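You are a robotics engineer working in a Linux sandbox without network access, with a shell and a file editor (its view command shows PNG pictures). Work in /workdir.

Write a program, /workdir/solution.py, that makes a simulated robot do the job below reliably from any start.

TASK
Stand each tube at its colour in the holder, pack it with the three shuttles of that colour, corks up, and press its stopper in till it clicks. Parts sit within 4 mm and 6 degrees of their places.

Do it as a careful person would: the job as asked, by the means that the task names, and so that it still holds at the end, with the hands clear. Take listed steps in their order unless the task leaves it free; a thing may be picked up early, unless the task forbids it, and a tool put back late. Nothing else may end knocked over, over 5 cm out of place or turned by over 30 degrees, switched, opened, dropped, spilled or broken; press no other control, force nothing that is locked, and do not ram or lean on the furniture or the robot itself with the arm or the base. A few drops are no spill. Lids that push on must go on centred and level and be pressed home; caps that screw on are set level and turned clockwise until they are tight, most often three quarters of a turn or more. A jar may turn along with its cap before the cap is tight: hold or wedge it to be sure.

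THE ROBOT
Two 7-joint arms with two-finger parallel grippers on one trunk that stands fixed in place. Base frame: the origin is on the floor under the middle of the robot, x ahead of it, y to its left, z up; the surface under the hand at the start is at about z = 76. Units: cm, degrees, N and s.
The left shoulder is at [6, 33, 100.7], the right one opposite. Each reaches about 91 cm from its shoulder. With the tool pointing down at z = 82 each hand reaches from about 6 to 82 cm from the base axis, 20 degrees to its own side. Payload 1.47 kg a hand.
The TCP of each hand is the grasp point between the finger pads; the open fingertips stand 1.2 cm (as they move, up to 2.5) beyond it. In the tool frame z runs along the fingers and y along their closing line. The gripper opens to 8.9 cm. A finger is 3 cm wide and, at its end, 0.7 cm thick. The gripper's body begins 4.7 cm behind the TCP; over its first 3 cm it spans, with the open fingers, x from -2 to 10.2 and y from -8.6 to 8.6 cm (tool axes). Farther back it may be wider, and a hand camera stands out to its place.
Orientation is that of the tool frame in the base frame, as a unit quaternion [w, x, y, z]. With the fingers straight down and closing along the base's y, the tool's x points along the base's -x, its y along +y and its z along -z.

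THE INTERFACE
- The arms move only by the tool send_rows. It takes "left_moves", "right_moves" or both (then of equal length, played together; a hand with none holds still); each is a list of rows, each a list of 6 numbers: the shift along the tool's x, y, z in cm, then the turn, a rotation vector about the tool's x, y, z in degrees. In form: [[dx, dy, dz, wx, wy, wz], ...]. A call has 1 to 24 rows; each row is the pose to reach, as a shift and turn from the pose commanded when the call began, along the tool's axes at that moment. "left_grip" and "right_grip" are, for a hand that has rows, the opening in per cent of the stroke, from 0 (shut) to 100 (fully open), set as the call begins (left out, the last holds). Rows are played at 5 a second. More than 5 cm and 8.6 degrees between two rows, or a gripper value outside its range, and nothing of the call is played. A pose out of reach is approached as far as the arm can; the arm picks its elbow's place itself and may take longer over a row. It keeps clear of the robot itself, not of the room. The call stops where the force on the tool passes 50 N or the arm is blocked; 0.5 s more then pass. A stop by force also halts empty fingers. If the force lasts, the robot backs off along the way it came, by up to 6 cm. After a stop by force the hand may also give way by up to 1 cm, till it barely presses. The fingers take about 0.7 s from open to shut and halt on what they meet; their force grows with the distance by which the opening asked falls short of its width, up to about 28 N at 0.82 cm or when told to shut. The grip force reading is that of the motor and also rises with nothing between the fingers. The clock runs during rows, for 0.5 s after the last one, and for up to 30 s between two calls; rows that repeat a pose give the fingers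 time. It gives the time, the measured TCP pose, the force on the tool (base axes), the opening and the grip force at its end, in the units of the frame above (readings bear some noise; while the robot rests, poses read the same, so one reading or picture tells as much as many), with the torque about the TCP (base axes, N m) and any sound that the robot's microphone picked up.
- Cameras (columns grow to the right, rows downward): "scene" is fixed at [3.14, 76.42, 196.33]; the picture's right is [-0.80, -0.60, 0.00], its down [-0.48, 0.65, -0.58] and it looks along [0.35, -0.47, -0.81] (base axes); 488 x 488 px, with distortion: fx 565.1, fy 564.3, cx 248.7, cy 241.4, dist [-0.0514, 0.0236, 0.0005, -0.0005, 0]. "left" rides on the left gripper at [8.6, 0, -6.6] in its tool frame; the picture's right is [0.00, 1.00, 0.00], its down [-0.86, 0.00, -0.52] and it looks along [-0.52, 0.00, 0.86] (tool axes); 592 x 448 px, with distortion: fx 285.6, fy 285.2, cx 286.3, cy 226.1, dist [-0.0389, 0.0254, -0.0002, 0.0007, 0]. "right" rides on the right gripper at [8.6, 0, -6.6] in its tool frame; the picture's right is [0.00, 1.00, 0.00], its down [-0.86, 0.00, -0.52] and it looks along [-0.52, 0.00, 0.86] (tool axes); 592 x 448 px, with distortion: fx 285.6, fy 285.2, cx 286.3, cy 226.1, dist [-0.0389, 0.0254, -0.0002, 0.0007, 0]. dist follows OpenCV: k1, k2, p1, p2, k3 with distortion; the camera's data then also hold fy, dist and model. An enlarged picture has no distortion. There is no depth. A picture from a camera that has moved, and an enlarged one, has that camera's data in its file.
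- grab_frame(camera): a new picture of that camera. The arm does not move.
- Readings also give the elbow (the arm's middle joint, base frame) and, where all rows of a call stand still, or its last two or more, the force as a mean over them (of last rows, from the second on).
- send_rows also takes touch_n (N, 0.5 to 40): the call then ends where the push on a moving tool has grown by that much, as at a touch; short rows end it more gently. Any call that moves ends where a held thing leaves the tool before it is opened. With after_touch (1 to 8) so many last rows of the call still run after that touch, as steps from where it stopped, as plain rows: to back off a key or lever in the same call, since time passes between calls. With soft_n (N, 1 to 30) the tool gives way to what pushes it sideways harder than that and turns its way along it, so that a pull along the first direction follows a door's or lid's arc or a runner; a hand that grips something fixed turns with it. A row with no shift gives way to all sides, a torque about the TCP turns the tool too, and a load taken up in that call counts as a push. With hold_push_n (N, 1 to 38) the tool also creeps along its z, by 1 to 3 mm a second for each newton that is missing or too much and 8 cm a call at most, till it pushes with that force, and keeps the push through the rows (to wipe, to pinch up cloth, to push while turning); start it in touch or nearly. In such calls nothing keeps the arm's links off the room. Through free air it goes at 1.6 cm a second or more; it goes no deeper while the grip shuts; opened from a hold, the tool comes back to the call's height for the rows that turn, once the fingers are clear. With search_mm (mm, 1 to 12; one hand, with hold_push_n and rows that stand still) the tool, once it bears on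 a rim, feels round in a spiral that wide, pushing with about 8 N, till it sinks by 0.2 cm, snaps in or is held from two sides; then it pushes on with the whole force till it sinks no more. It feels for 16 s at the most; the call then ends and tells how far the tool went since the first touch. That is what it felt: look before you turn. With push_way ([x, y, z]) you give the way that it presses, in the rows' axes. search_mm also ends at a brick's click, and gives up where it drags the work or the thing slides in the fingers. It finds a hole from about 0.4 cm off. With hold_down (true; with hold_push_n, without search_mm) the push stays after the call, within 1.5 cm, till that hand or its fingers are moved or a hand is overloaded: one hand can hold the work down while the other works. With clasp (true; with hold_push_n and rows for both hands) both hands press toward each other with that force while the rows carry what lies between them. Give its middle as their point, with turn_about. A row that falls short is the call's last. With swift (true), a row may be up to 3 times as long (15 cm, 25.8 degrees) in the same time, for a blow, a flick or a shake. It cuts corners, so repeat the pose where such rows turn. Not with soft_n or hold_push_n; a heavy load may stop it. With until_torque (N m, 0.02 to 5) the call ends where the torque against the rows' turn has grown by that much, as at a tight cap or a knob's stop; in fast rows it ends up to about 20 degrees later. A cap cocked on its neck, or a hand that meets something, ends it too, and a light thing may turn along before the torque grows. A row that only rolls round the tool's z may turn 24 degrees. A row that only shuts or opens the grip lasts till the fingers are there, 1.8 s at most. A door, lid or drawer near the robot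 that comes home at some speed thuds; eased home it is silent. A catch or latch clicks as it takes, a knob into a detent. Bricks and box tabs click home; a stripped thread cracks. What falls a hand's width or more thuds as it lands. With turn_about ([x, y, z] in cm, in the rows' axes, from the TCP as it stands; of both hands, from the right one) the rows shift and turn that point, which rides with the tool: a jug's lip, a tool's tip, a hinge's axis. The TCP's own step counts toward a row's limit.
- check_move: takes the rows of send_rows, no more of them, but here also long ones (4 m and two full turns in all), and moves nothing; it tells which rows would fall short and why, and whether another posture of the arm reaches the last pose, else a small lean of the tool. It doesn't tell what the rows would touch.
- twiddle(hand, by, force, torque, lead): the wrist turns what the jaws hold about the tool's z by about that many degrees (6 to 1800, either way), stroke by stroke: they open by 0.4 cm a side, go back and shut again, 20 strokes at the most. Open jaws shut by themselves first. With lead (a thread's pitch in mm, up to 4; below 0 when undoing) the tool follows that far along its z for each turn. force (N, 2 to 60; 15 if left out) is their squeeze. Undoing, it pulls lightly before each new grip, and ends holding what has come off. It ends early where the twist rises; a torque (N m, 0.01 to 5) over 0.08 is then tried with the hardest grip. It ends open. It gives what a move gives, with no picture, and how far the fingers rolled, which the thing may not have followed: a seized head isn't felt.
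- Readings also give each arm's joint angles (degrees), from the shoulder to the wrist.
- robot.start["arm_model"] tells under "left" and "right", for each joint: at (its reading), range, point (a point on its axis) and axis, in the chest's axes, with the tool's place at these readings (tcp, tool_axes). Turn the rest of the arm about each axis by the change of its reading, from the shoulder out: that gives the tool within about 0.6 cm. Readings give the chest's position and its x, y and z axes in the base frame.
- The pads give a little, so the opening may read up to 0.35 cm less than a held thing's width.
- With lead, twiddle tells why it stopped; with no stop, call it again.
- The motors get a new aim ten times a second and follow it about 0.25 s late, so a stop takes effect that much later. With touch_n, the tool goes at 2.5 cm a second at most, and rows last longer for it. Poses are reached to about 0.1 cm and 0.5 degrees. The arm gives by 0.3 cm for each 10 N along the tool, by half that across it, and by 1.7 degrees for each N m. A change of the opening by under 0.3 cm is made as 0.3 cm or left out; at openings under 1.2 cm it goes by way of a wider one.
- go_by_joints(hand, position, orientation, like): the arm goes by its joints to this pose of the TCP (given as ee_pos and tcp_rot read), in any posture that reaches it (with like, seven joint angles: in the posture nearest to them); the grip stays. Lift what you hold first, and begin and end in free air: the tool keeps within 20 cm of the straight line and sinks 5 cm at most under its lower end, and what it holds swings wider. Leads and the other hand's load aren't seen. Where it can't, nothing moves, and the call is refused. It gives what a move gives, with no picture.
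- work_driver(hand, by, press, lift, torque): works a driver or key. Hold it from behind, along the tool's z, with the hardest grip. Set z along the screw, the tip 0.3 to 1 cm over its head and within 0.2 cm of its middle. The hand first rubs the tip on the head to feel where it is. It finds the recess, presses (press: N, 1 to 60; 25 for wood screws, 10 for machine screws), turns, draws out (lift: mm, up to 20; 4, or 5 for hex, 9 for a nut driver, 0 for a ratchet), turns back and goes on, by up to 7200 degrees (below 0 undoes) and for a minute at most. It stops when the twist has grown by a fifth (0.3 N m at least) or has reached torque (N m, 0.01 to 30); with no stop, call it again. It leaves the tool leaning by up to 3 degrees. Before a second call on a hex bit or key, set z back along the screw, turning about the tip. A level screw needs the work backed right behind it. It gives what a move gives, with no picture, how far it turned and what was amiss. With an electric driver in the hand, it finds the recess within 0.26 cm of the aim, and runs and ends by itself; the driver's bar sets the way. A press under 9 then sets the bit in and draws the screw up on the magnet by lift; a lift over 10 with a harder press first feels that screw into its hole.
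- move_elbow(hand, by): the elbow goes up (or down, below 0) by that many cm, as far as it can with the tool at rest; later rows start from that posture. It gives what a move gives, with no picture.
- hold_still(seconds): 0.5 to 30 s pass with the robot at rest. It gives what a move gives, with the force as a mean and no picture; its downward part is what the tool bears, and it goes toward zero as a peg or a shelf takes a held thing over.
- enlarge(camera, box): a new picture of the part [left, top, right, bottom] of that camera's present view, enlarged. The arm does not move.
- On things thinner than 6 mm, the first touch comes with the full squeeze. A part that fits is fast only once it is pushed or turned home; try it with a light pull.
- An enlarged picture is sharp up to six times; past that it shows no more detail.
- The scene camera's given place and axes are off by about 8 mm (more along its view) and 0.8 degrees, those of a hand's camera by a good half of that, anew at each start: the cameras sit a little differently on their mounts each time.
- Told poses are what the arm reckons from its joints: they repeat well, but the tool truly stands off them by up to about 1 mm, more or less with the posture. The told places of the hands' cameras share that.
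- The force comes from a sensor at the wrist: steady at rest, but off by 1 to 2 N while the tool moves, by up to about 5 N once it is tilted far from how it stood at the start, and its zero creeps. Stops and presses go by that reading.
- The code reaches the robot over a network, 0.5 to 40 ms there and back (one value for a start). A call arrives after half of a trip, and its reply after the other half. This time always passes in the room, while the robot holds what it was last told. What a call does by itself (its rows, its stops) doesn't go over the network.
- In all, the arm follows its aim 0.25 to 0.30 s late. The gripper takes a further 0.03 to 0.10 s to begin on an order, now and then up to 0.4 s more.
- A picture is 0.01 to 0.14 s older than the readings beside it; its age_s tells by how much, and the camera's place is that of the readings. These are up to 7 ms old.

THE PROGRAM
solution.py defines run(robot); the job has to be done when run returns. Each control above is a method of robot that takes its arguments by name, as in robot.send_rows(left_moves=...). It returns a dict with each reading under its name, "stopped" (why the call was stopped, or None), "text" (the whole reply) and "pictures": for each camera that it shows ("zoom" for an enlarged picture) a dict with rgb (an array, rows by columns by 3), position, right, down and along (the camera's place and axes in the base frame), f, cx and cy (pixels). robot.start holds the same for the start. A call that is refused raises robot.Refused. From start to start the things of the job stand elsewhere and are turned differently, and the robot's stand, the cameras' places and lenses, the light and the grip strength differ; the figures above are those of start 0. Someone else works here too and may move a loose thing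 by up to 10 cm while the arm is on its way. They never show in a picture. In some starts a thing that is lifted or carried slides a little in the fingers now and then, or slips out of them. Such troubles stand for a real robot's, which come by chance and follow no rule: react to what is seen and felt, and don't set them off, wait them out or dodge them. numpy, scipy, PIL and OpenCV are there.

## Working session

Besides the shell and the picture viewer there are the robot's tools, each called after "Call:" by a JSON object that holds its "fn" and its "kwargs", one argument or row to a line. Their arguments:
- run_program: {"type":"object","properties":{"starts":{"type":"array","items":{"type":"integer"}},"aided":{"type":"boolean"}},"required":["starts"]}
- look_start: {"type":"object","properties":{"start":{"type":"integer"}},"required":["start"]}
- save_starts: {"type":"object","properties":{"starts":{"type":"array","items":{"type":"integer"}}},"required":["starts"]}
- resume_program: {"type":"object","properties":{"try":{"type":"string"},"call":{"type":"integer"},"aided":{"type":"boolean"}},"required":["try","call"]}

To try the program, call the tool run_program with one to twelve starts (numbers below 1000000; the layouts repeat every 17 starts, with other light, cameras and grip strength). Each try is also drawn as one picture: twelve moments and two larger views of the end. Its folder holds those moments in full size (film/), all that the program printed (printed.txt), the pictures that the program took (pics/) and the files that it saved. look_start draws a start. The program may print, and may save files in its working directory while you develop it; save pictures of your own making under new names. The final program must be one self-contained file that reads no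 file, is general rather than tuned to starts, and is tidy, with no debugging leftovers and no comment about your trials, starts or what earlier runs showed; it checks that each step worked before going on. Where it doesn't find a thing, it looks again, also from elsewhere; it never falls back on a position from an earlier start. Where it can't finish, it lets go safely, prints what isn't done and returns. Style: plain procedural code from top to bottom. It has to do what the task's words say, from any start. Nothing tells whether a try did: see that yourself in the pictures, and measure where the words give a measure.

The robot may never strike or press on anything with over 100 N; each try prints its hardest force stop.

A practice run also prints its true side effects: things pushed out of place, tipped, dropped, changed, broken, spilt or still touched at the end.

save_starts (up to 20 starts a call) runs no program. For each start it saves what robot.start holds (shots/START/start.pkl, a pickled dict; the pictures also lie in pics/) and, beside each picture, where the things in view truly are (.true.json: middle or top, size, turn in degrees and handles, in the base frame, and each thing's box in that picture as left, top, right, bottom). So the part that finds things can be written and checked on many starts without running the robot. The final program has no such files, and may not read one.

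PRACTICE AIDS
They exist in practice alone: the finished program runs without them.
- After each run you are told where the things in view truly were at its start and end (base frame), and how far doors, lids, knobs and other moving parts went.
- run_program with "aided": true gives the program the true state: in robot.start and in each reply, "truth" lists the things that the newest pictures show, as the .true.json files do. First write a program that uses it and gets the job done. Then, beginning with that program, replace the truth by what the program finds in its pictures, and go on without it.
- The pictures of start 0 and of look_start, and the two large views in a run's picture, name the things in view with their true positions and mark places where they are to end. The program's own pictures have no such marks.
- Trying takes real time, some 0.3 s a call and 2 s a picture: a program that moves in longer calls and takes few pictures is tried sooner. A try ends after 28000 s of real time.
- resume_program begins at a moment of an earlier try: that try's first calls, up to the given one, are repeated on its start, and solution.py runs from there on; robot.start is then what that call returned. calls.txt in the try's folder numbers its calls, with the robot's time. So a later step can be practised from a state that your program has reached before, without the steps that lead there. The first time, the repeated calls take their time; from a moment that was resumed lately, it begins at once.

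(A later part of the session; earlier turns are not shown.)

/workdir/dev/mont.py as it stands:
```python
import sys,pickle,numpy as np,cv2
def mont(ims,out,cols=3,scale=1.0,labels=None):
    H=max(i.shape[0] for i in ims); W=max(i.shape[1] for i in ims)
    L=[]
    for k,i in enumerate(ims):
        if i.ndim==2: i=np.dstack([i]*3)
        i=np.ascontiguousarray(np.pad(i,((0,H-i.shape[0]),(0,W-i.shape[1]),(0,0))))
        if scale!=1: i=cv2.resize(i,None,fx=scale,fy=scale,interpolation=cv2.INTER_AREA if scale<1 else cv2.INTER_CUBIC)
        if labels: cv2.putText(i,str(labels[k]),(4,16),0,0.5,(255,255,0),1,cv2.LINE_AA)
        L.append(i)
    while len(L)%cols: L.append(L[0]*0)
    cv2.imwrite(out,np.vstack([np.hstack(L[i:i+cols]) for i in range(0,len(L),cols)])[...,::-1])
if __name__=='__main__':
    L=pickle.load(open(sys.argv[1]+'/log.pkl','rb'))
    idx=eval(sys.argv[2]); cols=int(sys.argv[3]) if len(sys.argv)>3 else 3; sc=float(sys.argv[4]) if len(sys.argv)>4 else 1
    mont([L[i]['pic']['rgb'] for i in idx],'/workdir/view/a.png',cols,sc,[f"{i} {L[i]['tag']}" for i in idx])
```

View /workdir/view/a.png

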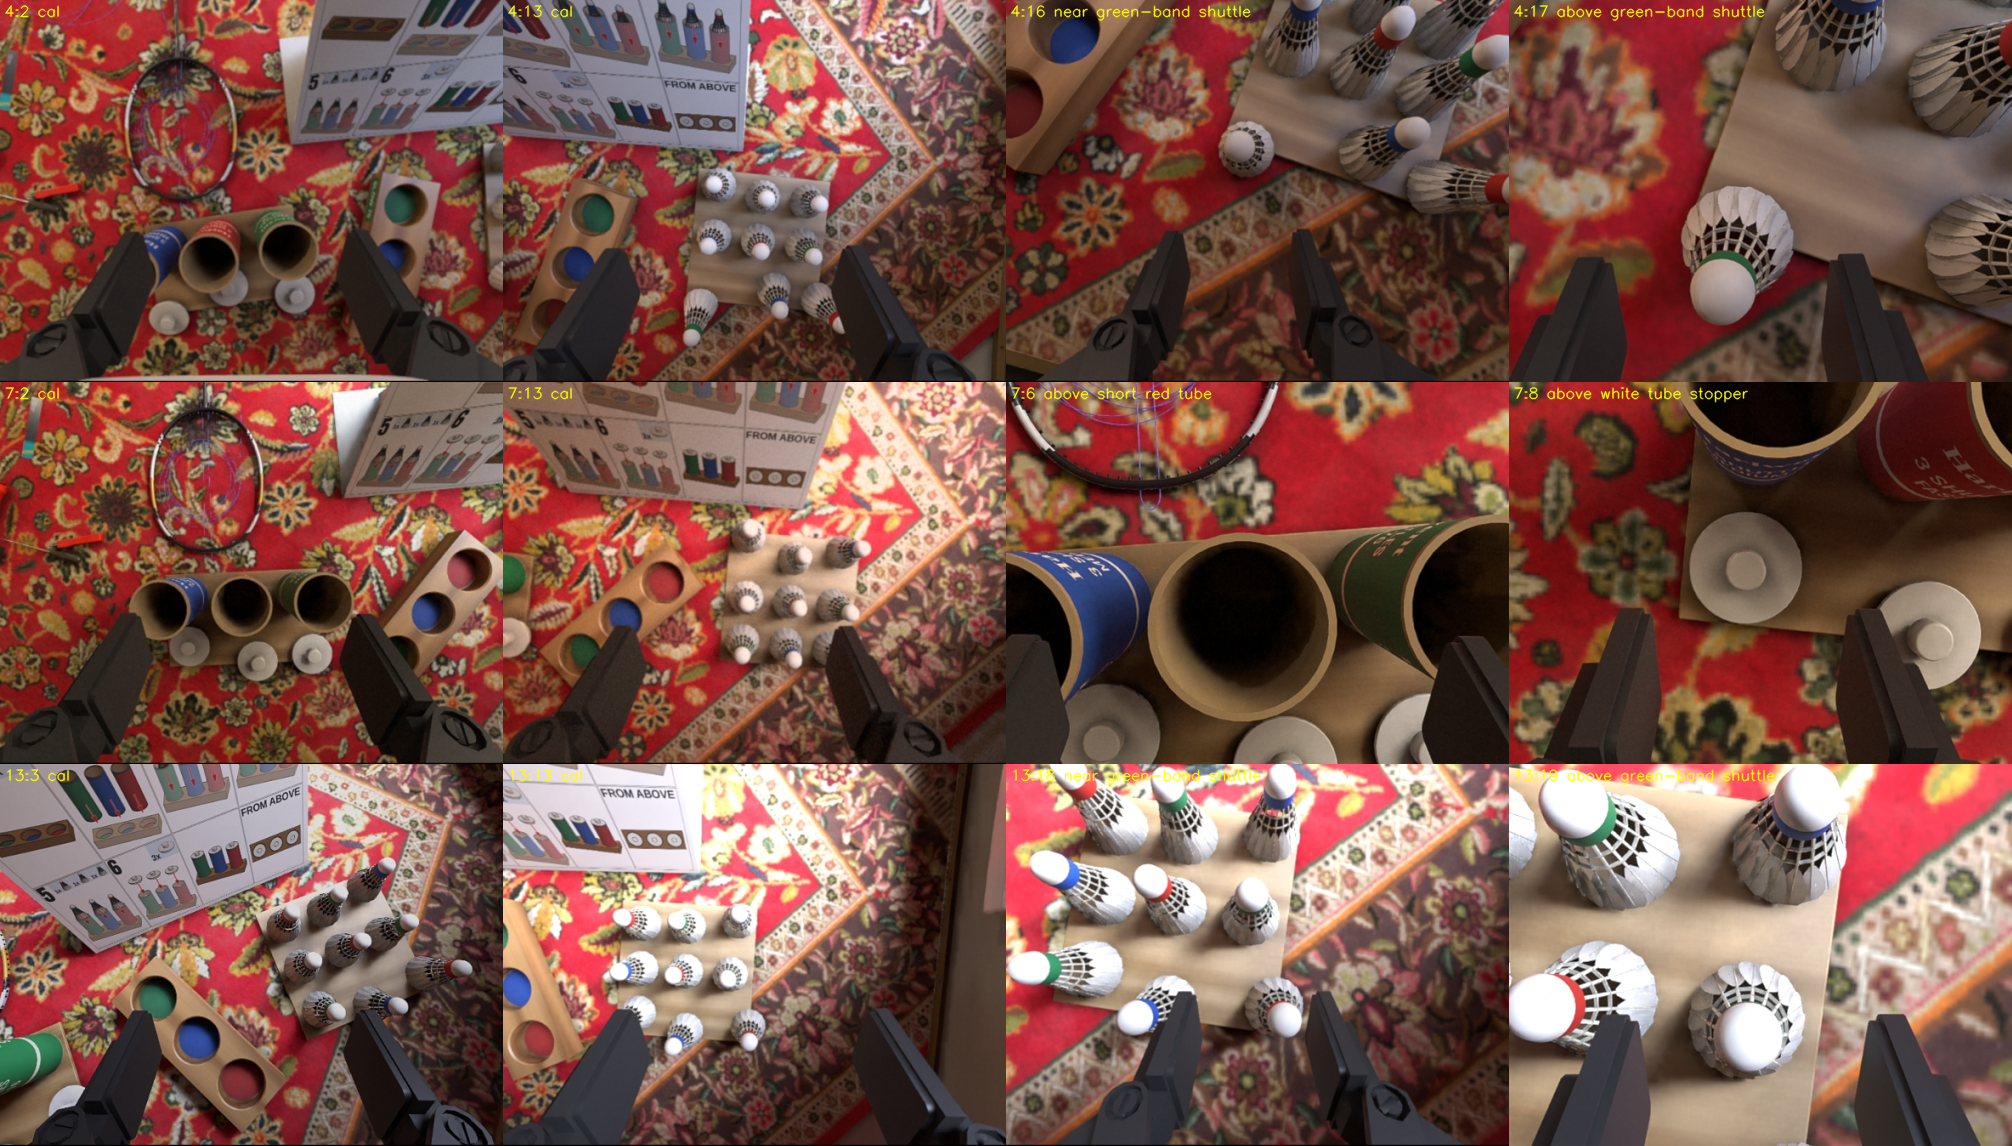

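```bash
cd /workdir; ls; ls dev; cat dev/base1.py; cat dev/geo.py
```

```text
dev
pics
runs
shots
solution.py
start0
view
base0.py
base1.py
cal0.py
ex1.py
ex2.py
ex3.py
ex4.py
ex5.py
geo.py
kin.py
mont.py
t1.py
t2.py
x3.pkl
import numpy as np, cv2, pickle
from scipy.spatial.transform import Rotation as Rot
LOG=[]
NOW={}
AIM={}
UP=np.array([0,0,1.0])
SH={'left':np.array([6,33,100.7]),'right':np.array([6,-33,100.7])}
OUT=[]
def say(*a): OUT.append(' '.join(str(x) for x in a))
def head(h,p): return np.degrees(np.arctan2(p[1]-SH[h][1],p[0]-SH[h][0]))
def frame(psi,th):
    psi,th=np.radians([psi,th])
    z=np.array([np.sin(th)*np.cos(psi),np.sin(th)*np.sin(psi),-np.cos(th)])
    x=np.array([np.cos(th)*np.cos(psi),np.cos(th)*np.sin(psi),np.sin(th)])
    return np.column_stack([x,np.cross(z,x),z])
def note(r):
    NOW.update({k:v for k,v in r.items() if k!='pictures'}); return r
def pose(h):
    w,x,y,z=NOW[h+'_tcp_rot']
    return np.array(NOW[h+'_ee_pos'],float),Rot.from_quat([x,y,z,w]).as_matrix()
def move(robot,h,p,R=None,grip=None,step=4.5,turn=8.0,rest=1,**kw):
    p0,R0=AIM[h]; p=np.array(p,float)
    if R is None: R=R0
    d=R0.T@(p-p0); w=Rot.from_matrix(R0.T@R).as_rotvec(degrees=True)
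    n=int(np.ceil(max(np.linalg.norm(d)/step,np.linalg.norm(w)/turn,1)))
    if n>20:
        move(robot,h,(p0+p)/2,R0@Rot.from_rotvec(w/2,degrees=True).as_matrix(),grip,step,turn,0,**kw)
        return move(robot,h,p,R,grip,step,turn,rest,**kw)
    rows=[list(np.r_[d,w]*(i+1)/n) for i in range(n)]
    rows+=[rows[-1]]*rest
    a={h+'_moves':rows}
    if grip is not None: a[h+'_grip']=grip
    r=note(robot.send_rows(**a,**kw))
    AIM[h]=(p,R)
    if r['stopped']:
        say('STOP',r['stopped'])
        AIM[h]=(pose(h)[0],R if 'row\'s line' in r['stopped'] else pose(h)[1])
    elif np.linalg.norm(pose(h)[0]-p)>0.25: say('OFF',p,pose(h)[0],r['text'][-300:])
    return r
def snap(robot,h,tag,box=None):
    r=note(robot.grab_frame(camera=h) if box is None else robot.enlarge(camera=h,box=box))
    pic=r['pictures'][h if box is None else 'zoom']
    LOG.append(dict(tag=tag,cam=h,pic=pic,now=dict(NOW),aim=AIM.get(h)))
    return pic
def dump():
    pickle.dump(LOG,open('log.pkl','wb')); open('out.txt','w').write('\n'.join(OUT)+'\n')
def show(h,s=''):
    p,R=pose(h)
    say(s,'t',NOW['time'],p,'F',NOW[h+'_contact_force'],'op',NOW[h+'_opening'],NOW[h+'_gripper_force'])
def things(name):
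    return [t for t in NOW['truth'] if name in t['name']]
def unfold(robot):
    note(robot.start)
    for h,s in (('left',1),('right',-1)):
        AIM[h]=pose(h)
        p=AIM[h][0]
        move(robot,h,[p[0],p[1],110],rest=0); move(robot,h,[42,40*s,110],rest=0)
        R=frame(0,20); p=np.array([42,40*s,110.])
        note(robot.go_by_joints(hand=h,position=list(p),orientation=[float(v) for v in np.roll(Rot.from_matrix(R).as_quat(),1)],like=[-10,-30,0,135,0,55,0]))
        AIM[h]=(p,R); show(h,'unfolded'); say(NOW[h+'_joint angles'])
SURVEY=[(42,40,110,0,20),(58,44,110,30,35),(64,26,110,-5,30),(60,4,108,-20,40),(48,14,110,-40,25)]
import pickle,numpy as np,cv2,sys,time
from scipy.spatial.transform import Rotation as Rot
from scipy.optimize import least_squares
from cal0 import axes,norm,onplane
from mont import mont
def calibrate(pics,hw=0.05):
    sift=cv2.SIFT_create(1500,contrastThreshold=0.02)
    F=[]
    for p in pics:
        k,d=sift.detectAndCompute(cv2.cvtColor(p['rgb'],cv2.COLOR_RGB2GRAY),None)
        F.append((norm(p,[np.array(a.pt)-0.25 for a in k]),d))
    pairs=[]
    for i in range(len(pics)):
        for j in range(i):
            m=[a for a,b in cv2.BFMatcher().knnMatch(F[i][1],F[j][1],k=2) if a.distance<0.75*b.distance]
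            a=F[i][0][[q.queryIdx for q in m]]; b=F[j][0][[q.trainIdx for q in m]]
            e=np.linalg.norm(onplane(pics[i],a,np.zeros(6),76)-onplane(pics[j],b,np.zeros(6),76),axis=1)
            a,b=a[e<2.5],b[e<2.5]
            if len(a)<20: continue
            H,ok=cv2.findHomography(a[:,:2],b[:,:2],cv2.RANSAC,1.0/285); ok=ok.ravel()>0
            pairs.append((i,j,a[ok],b[ok]))
    def res(x):
        r=[(onplane(pics[i],a,x,x[6])-onplane(pics[j],b,x,x[6]))[:,:2].ravel() for i,j,a,b in pairs]
        return np.concatenate(r)*38/(114-x[6]-x[2])
    s=least_squares(lambda x:res(np.r_[x,76] if hw else x),np.r_[np.zeros(6),[] if hw else 76],loss='soft_l1',f_scale=0.05)
    print('t',s.x[:3].round(3),'r',np.degrees(s.x[3:6]).round(3),'h',s.x[6:].round(3),'rms',np.sqrt(np.mean(s.fun**2)).round(4),'n',len(s.fun)//2)
    return s.x
def view(p,x):
    A=axes(p)
    return dict(c=p['position']+A@x[:3],A=A@Rot.from_rotvec(x[3:6]).as_matrix(),f=p['f'],fy=p.get('fy',p['f']),cx=p['cx'],cy=p['cy'],dist=np.array(p.get('dist',np.zeros(5)),float),rgb=p['rgb'])
def project(v,P):
    q=(np.asarray(P,float)-v['c'])@v['A']; x=q[...,0]/q[...,2]; y=q[...,1]/q[...,2]
    k1,k2,p1,p2,k3=v['dist']; r=x*x+y*y; g=1+k1*r+k2*r*r+k3*r**3
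    return np.stack([v['f']*(x*g+2*p1*x*y+p2*(r+2*x*x))+v['cx'],v['fy']*(y*g+p1*(r+2*y*y)+2*p2*x*y)+v['cy']],-1)
def rect(v,c,half,res):
    s=np.arange(-half,half+1e-6,res)
    P=np.stack(np.broadcast_arrays(c[0]-s[:,None],c[1]-s[None,:],c[2]),-1)
    uv=project(v,P).astype(np.float32)
    return cv2.remap(v['rgb'],uv[...,0],uv[...,1],cv2.INTER_CUBIC)
def circle(c,r,axis=(0,0,1),n=90):
    a=np.array(axis,float); a/=np.linalg.norm(a); u=np.cross(a,[0,1,0.01]); u/=np.linalg.norm(u); w=np.cross(a,u)
    t=np.linspace(0,2*np.pi,n,endpoint=False)
    return np.array(c)+r*(np.cos(t)[:,None]*u+np.sin(t)[:,None]*w)
def draw(im,v,P,col=(255,255,0),s=1):
    for u in project(v,P):
        cv2.circle(im,tuple(np.round(((u+0.5)*s-0.5)*16).astype(int)),8,col,-1,cv2.LINE_AA,4)
if __name__=='__main__':
    L=pickle.load(open('../runs/004_start3/log.pkl','rb'))
    X={}
    for h in ['left','right']:
        pics=[l['pic'] for l in L if l['cam']==h and l['tag']=='cal']
        calibrate(pics,0); X[h]=calibrate(pics)
    pickle.dump(X,open('x3.pkl','wb'))
    ims=[]
    for i in (9,25):
        v=view(L[i]['pic'],X[L[i]['cam']]); im=rect(v,[65.2,3.8,79.6],16,0.04)
        for k in (-1,0,1):
            c=np.array([65.2,3.8])+k*9.2*np.array([np.cos(np.radians(175)),np.sin(np.radians(175))])
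            for P in circle([*c,0],3.65,n=40): cv2.circle(im,(int(round(400-(P[1]-3.8)/0.04)),int(round(400-(P[0]-65.2)/0.04))),1,(255,255,0),-1)
        ims.append(im)
    for i in (7,11):
        v=view(L[i]['pic'],X[L[i]['cam']]); im=rect(v,[69.1,30.8,92],16,0.04)
        for c in ([69.2,21.3],[69.1,30.8],[69,40.3]):
            for P in circle([*c,0],3.5,n=40): cv2.circle(im,(int(round(400-(P[1]-30.8)/0.04)),int(round(400-(P[0]-69.1)/0.04))),1,(255,255,0),-1)
        ims.append(im)
    mont(ims,'../view/a.png',2,0.8)
```

```bash
cd /workdir; cat dev/cal0.py; cat dev/mont.py; cat dev/kin.py; cat dev/ex5.py; ls runs; ls dev/ex*.py
```

```text
import pickle,numpy as np,cv2,sys,time
from scipy.spatial.transform import Rotation as Rot
from scipy.optimize import least_squares
def axes(p):
    A=np.column_stack([p['right'],p['down'],p['along']]); u,s,v=np.linalg.svd(A); return u@v
def norm(p,uv):
    K=np.array([[p['f'],0,p['cx']],[0,p.get('fy',p['f']),p['cy']],[0,0,1]])
    n=cv2.undistortPoints(np.array(uv,float).reshape(-1,1,2),K,np.array(p.get('dist',np.zeros(5)),float)).reshape(-1,2)
    return np.c_[n,np.ones(len(n))]
def onplane(p,n,x,h):
    A=axes(p); c=p['position']+A@x[:3]; d=n@(A@Rot.from_rotvec(x[3:6]).as_matrix()).T
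    return c+d*((h-c[2])/d[:,2])[:,None]
def calibrate(pics,verbose=True,free=False):
    sift=cv2.SIFT_create(1500,contrastThreshold=0.02)
    F=[]
    for p in pics:
        k,d=sift.detectAndCompute(cv2.cvtColor(p['rgb'],cv2.COLOR_RGB2GRAY),None)
        F.append((norm(p,[a.pt for a in k]),d))
    pairs=[]
    for i in range(len(pics)):
        for j in range(i):
            m=[a for a,b in cv2.BFMatcher().knnMatch(F[i][1],F[j][1],k=2) if a.distance<0.75*b.distance]
            a=F[i][0][[q.queryIdx for q in m]]; b=F[j][0][[q.trainIdx for q in m]]
            e=np.linalg.norm(onplane(pics[i],a,np.zeros(6),76)-onplane(pics[j],b,np.zeros(6),76),axis=1)
            a,b=a[e<2.5],b[e<2.5]
            if len(a)<20: continue
            H,ok=cv2.findHomography(a[:,:2],b[:,:2],cv2.RANSAC,1.0/285); ok=ok.ravel()>0
            pairs.append((i,j,a[ok],b[ok]))
    N=len(pics)
    def res(x):
        dx=np.zeros((N,6)) if not free else x[7:].reshape(N,6)
        r=[(onplane(pics[i],a,x[:6]+dx[i],x[6])-onplane(pics[j],b,x[:6]+dx[j],x[6]))[:,:2].ravel() for i,j,a,b in pairs]
        if free: r.append((dx/[.05,.05,.05,.001,.001,.001]).ravel()*0.05)
        return np.concatenate(r)
    s=least_squares(res,np.r_[np.zeros(6),76,np.zeros(6*N if free else 0)],loss='soft_l1',f_scale=0.05)
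    if verbose: print('t',s.x[:3].round(3),'r',np.degrees(s.x[3:6]).round(3),'h',s.x[6].round(3),'rms',np.sqrt(np.mean(s.fun**2)).round(4),'n',len(s.fun)//2)
    if free: print((s.x[7:].reshape(N,6)*[1,1,1,57.3,57.3,57.3]).round(3))
    return s.x
if __name__=='__main__':
    L=pickle.load(open(sys.argv[1]+'/log.pkl','rb'))
    for h in ['left','right']:
        pics=[l['pic'] for l in L if l['cam']==h and l['tag']=='cal']
        t=time.time(); calibrate(pics); print(time.time()-t)
        for sub in ([0,1,2,3,4,5,6],[3,4,5,6],[1,3,4,7,8,9],[0,2,3,6,9],[1,4,5,8]):
            calibrate([pics[i] for i in sub])
        calibrate(pics,free=True)
        for l in [l for l in L if l['cam']==h and l['tag']=='cal'][:4]:
            w,x,y,z=l['now'][h+'_tcp_rot']; R=Rot.from_quat([x,y,z,w]).as_matrix()
            print(R.T@(l['pic']['position']-l['now'][h+'_ee_pos']),(R.T@axes(l['pic'])).round(4).T.ravel())
import sys,pickle,numpy as np,cv2
def mont(ims,out,cols=3,scale=1.0,labels=None):
    H=max(i.shape[0] for i in ims); W=max(i.shape[1] for i in ims)
    L=[]
    for k,i in enumerate(ims):
        if i.ndim==2: i=np.dstack([i]*3)
        i=np.ascontiguousarray(np.pad(i,((0,H-i.shape[0]),(0,W-i.shape[1]),(0,0))))
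        if scale!=1: i=cv2.resize(i,None,fx=scale,fy=scale,interpolation=cv2.INTER_AREA if scale<1 else cv2.INTER_CUBIC)
        if labels: cv2.putText(i,str(labels[k]),(4,16),0,0.5,(255,255,0),1,cv2.LINE_AA)
        L.append(i)
    while len(L)%cols: L.append(L[0]*0)
    cv2.imwrite(out,np.vstack([np.hstack(L[i:i+cols]) for i in range(0,len(L),cols)])[...,::-1])
if __name__=='__main__':
    L=pickle.load(open(sys.argv[1]+'/log.pkl','rb'))
    idx=eval(sys.argv[2]); cols=int(sys.argv[3]) if len(sys.argv)>3 else 3; sc=float(sys.argv[4]) if len(sys.argv)>4 else 1
    mont([L[i]['pic']['rgb'] for i in idx],'/workdir/view/a.png',cols,sc,[f"{i} {L[i]['tag']}" for i in idx])
import numpy as np, pickle
from scipy.spatial.transform import Rotation as Rot
from scipy.optimize import least_squares
d=pickle.load(open('/workdir/shots/0/start.pkl','rb'))
M=d['arm_model']; chest=np.array(d['chest position'])
def fk(hand,q,all=False):
    m=M[hand]; R=np.eye(3); t=np.zeros(3); pts=[]
    for i in range(7):
        a=np.array(m['axis'][i]); a=a/np.linalg.norm(a); p=np.array(m['point'][i])
        pts.append(R@p+t+chest)
        Ri=Rot.from_rotvec(a*np.radians(q[i]-m['at'][i])).as_matrix()
        t=t+R@(p-Ri@p); R=R@Ri
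    P=R@np.array(m['tcp'])+t+chest; A=R@np.array(m['tool_axes']).T
    return (P,A,pts) if all else (P,A)
def frame(psi,th):
    psi,th=np.radians([psi,th])
    z=np.array([np.sin(th)*np.cos(psi),np.sin(th)*np.sin(psi),-np.cos(th)])
    x=np.array([np.cos(th)*np.cos(psi),np.cos(th)*np.sin(psi),np.sin(th)])
    return np.column_stack([x,np.cross(z,x),z])
def ik(hand,p,R,q0):
    r=np.array(M[hand]['range'])
    def f(q):
        P,A=fk(hand,q)
        return np.r_[P-p,Rot.from_matrix(R.T@A).as_rotvec()*30,(q-q0)*0.001,q[2]*0.003]
    s=least_squares(f,q0,bounds=(r[:,0],r[:,1]))
    return s.x,np.linalg.norm(s.fun[:6])
if __name__=='__main__':
    for h in ['left','right']:
        P,A,pts=fk(h,[0,0,0,90,0,90,0],True); print(h,P.round(1),A.round(2),np.array(pts).round(1))
    for h,p,psi,th in [('left',[55,20,105],0,35),('right',[55,-20,105],0,35),('right',[71.4,19.7,103],39,45),('right',[71.4,19.7,103],39,50),('right',[46,-30,85],0,35),('right',[46,-30,85],0,45),('left',[46,55,79],0,30),('left',[45,14,95],-20,30),('right',[80,-42,85],0,30)]:
        q,e=ik(h,np.array(p,float),frame(psi,th),np.array([0,0,0,110,0,60,0.]))
        print(h,p,psi,th,q.round(0),round(e,2))
def run(robot):
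    unfold(robot)
    T=list(NOW['truth'])
    for h,s in (('left',1),('right',-1)):
        for x,y,z,psi,th in SURVEY:
            move(robot,h,[x,y*s,z],frame(psi*s,th),rest=2); snap(robot,h,'cal')
        if h=='left':
            H=[t for t in T if 'holder' in t['name']][0]
            ts=[t for t in T if 'short' in t['name']]
            st=sorted([t for t in T if 'stopper' in t['name']],key=lambda t:-t['tilt'])
            goals=[(ts[2],100,30,95),(st[0],98,25,50),(st[1],98,25,50)]
        else:
            sh=sorted([t for t in T if 'shuttle' in t['name']],key=lambda t:-t['tilt'])
            goals=[(sh[0],93,35,55),(sh[1],93,35,55),(sh[5],93,35,55)]
        for t,z,th,g in goals:
            c=np.array(t['centre']); R=frame(head(h,c),th); f=np.array([R[0,0],R[1,0],0]); f/=np.linalg.norm(f)
            p=np.array([c[0],c[1],z])-(9 if 'shuttle' in t['name'] else 6)*f
            move(robot,h,[p[0],p[1],max(z,100)],R,grip=g,rest=0); move(robot,h,p,R,rest=2); snap(robot,h,'near '+t['name'])
            LOG[-1]['thing']=t
            p=p+(8 if 'shuttle' in t['name'] else 5)*f
            move(robot,h,p,R,rest=2); snap(robot,h,'above '+t['name'],[148,120,444,344])
            LOG[-1]['thing']=t
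            move(robot,h,[p[0],p[1],max(z,100)],R,rest=0)
        move(robot,h,[42,40*s,110],frame(0,20),grip=100)
    dump()
002_start3
003_start9
004_start3
005_start3
006_start3
007_start0
007_start1
007_start2
007_start4
008_start0
008_start1
008_start10
008_start11
008_start13
008_start15
008_start2
008_start4
008_start5
008_start6
008_start7
008_start9
dev/ex1.py
dev/ex2.py
dev/ex3.py
dev/ex4.py
dev/ex5.py
```

```bash
cd /workdir; cat dev/ex4.py; python3 dev/mont.py runs/008_start0 "[0,1,2,3,4,11,12,13,14,15]" 3 0.9; python3 -c "
import pickle
L=pickle.load(open('runs/008_start0/log.pkl','rb'))
for t in L[3]['now']['truth']: print(t)
print(L[3]['pic'].keys())
"
```

```text
def run(robot):
    note(robot.start)
    h='right'
    p=np.array([62,2,104.]); R=frame(30,35)
    note(robot.go_by_joints(hand='left',position=[45,35,108],orientation=[float(v) for v in np.roll(Rot.from_matrix(frame(0,20)).as_quat(),1)],like=[5,-20,0,125,0,50,0]))
    note(robot.go_by_joints(hand=h,position=list(p),orientation=[float(v) for v in np.roll(Rot.from_matrix(R).as_quat(),1)],like=[30,10,0,110,0,30,0]))
    def rep(s):
        m,M=pose(h)
        tip=m+M@R.T@np.array([0,0,-9.0])-(p+[0,0,-9.0])
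        print('%-14s'%s,'t',NOW['time'],'dp',(m-p).round(2),'dr',Rot.from_matrix(M@R.T).as_rotvec(degrees=True).round(2),'tip',tip.round(2),NOW[h+'_joint angles'])
    rep('start')
    def step(d,n=1,rest=0,**kw):
        nonlocal p
        d=np.array(d,float); rows=[list(R.T@d*(i+1)/n)+[0,0,0] for i in range(n)]
        note(robot.send_rows(right_moves=rows+[rows[-1]]*rest,**kw)); p=p+d; rep(str(d))
    for k in range(3): step([0,0,0])
    for k in range(6): step([0,0,-0.3])
    for k in range(4): step([0.05,0,0])
    for k in range(4): step([-0.05,0,0])
    for k in range(3): step([0,0.1,0])
    for k in range(3): step([0,-0.1,0])
    for k in range(3): step([0,0,-0.3],3,touch_n=2)
    for k in range(2):
        step([0,0,4],2); step([0,0,-4],2); step([0,0,0]); step([5,0,0],2); step([-5,0,0],2,rest=3); step([0,0,0])
{'name': 'tube holder', 'centre': [54.4, 13.9, 77.8], 'size': [28.5, 10.0, 3.6], 'yaw': 166.0, 'tilt': 0, 'foot_top_z': [76.0, 79.6]}
{'name': 'short green tube', 'centre': [58.8, 31.8, 84.4], 'size': [7.0, 7.0, 15.2], 'yaw': -88.0, 'tilt': 0, 'foot_top_z': [76.8, 92.0]}
{'name': 'green-band shuttle', 'centre': [51.8, -11.7, 81.1], 'size': [6.2, 5.9, 8.7], 'yaw': 86.0, 'tilt': 0, 'foot_top_z': [76.8, 85.5]}
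{'name': 'green-band shuttle', 'centre': [58.6, -27.8, 81.1], 'size': [6.2, 5.9, 8.7], 'yaw': 86.0, 'tilt': 0, 'foot_top_z': [76.8, 85.5]}
{'name': 'green-band shuttle', 'centre': [66.9, -20.5, 81.1], 'size': [6.2, 5.9, 8.7], 'yaw': 86.0, 'tilt': 0, 'foot_top_z': [76.8, 85.5]}
{'name': 'short blue tube', 'centre': [58.1, 54.5, 84.4], 'size': [7.0, 7.0, 15.2], 'yaw': 178.0, 'tilt': 0, 'foot_top_z': [76.8, 92.0]}
{'name': 'blue-band shuttle', 'centre': [51.3, -19.5, 81.1], 'size': [6.2, 5.9, 8.7], 'yaw': 86.0, 'tilt': 0, 'foot_top_z': [76.8, 85.5]}
{'name': 'blue-band shuttle', 'centre': [59.6, -12.2, 81.1], 'size': [6.2, 5.9, 8.7], 'yaw': 86.0, 'tilt': 0, 'foot_top_z': [76.8, 85.5]}
{'name': 'blue-band shuttle', 'centre': [66.6, -30.1, 81.1], 'size': [6.2, 5.9, 8.7], 'yaw': 99.0, 'tilt': 0, 'foot_top_z': [76.8, 85.5]}
{'name': 'short red tube', 'centre': [58.5, 41.3, 84.4], 'size': [7.0, 7.0, 15.2], 'yaw': -88.0, 'tilt': 0, 'foot_top_z': [76.8, 92.0]}
{'name': 'red-band shuttle', 'centre': [46.0, -30.1, 80.8], 'size': [6.2, 5.9, 8.7], 'yaw': 112.0, 'tilt': 10, 'foot_top_z': [76.0, 85.7]}
{'name': 'red-band shuttle', 'centre': [59.1, -20.0, 81.1], 'size': [6.2, 5.9, 8.7], 'yaw': 86.0, 'tilt': 0, 'foot_top_z': [76.8, 85.5]}
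{'name': 'red-band shuttle', 'centre': [67.4, -12.7, 81.1], 'size': [6.2, 5.9, 8.7], 'yaw': 86.0, 'tilt': 0, 'foot_top_z': [76.8, 85.5]}
{'name': 'white tube stopper', 'centre': [46.1, 55.5, 77.9], 'size': [7.0, 7.0, 2.5], 'yaw': 176.0, 'tilt': 12, 'foot_top_z': [75.8, 79.9]}
{'name': 'white tube stopper', 'centre': [49.8, 41.0, 78.0], 'size': [7.0, 7.0, 2.5], 'yaw': 92.0, 'tilt': 0, 'foot_top_z': [76.8, 79.3]}
{'name': 'white tube stopper', 'centre': [47.0, 28.3, 78.0], 'size': [7.0, 7.0, 2.5], 'yaw': -107.0, 'tilt': 0, 'foot_top_z': [76.8, 79.3]}
dict_keys(['position', 'right', 'down', 'along', 'f', 'cx', 'cy', 'fy', 'dist', 'model', 'age_s', 'rgb'])
```

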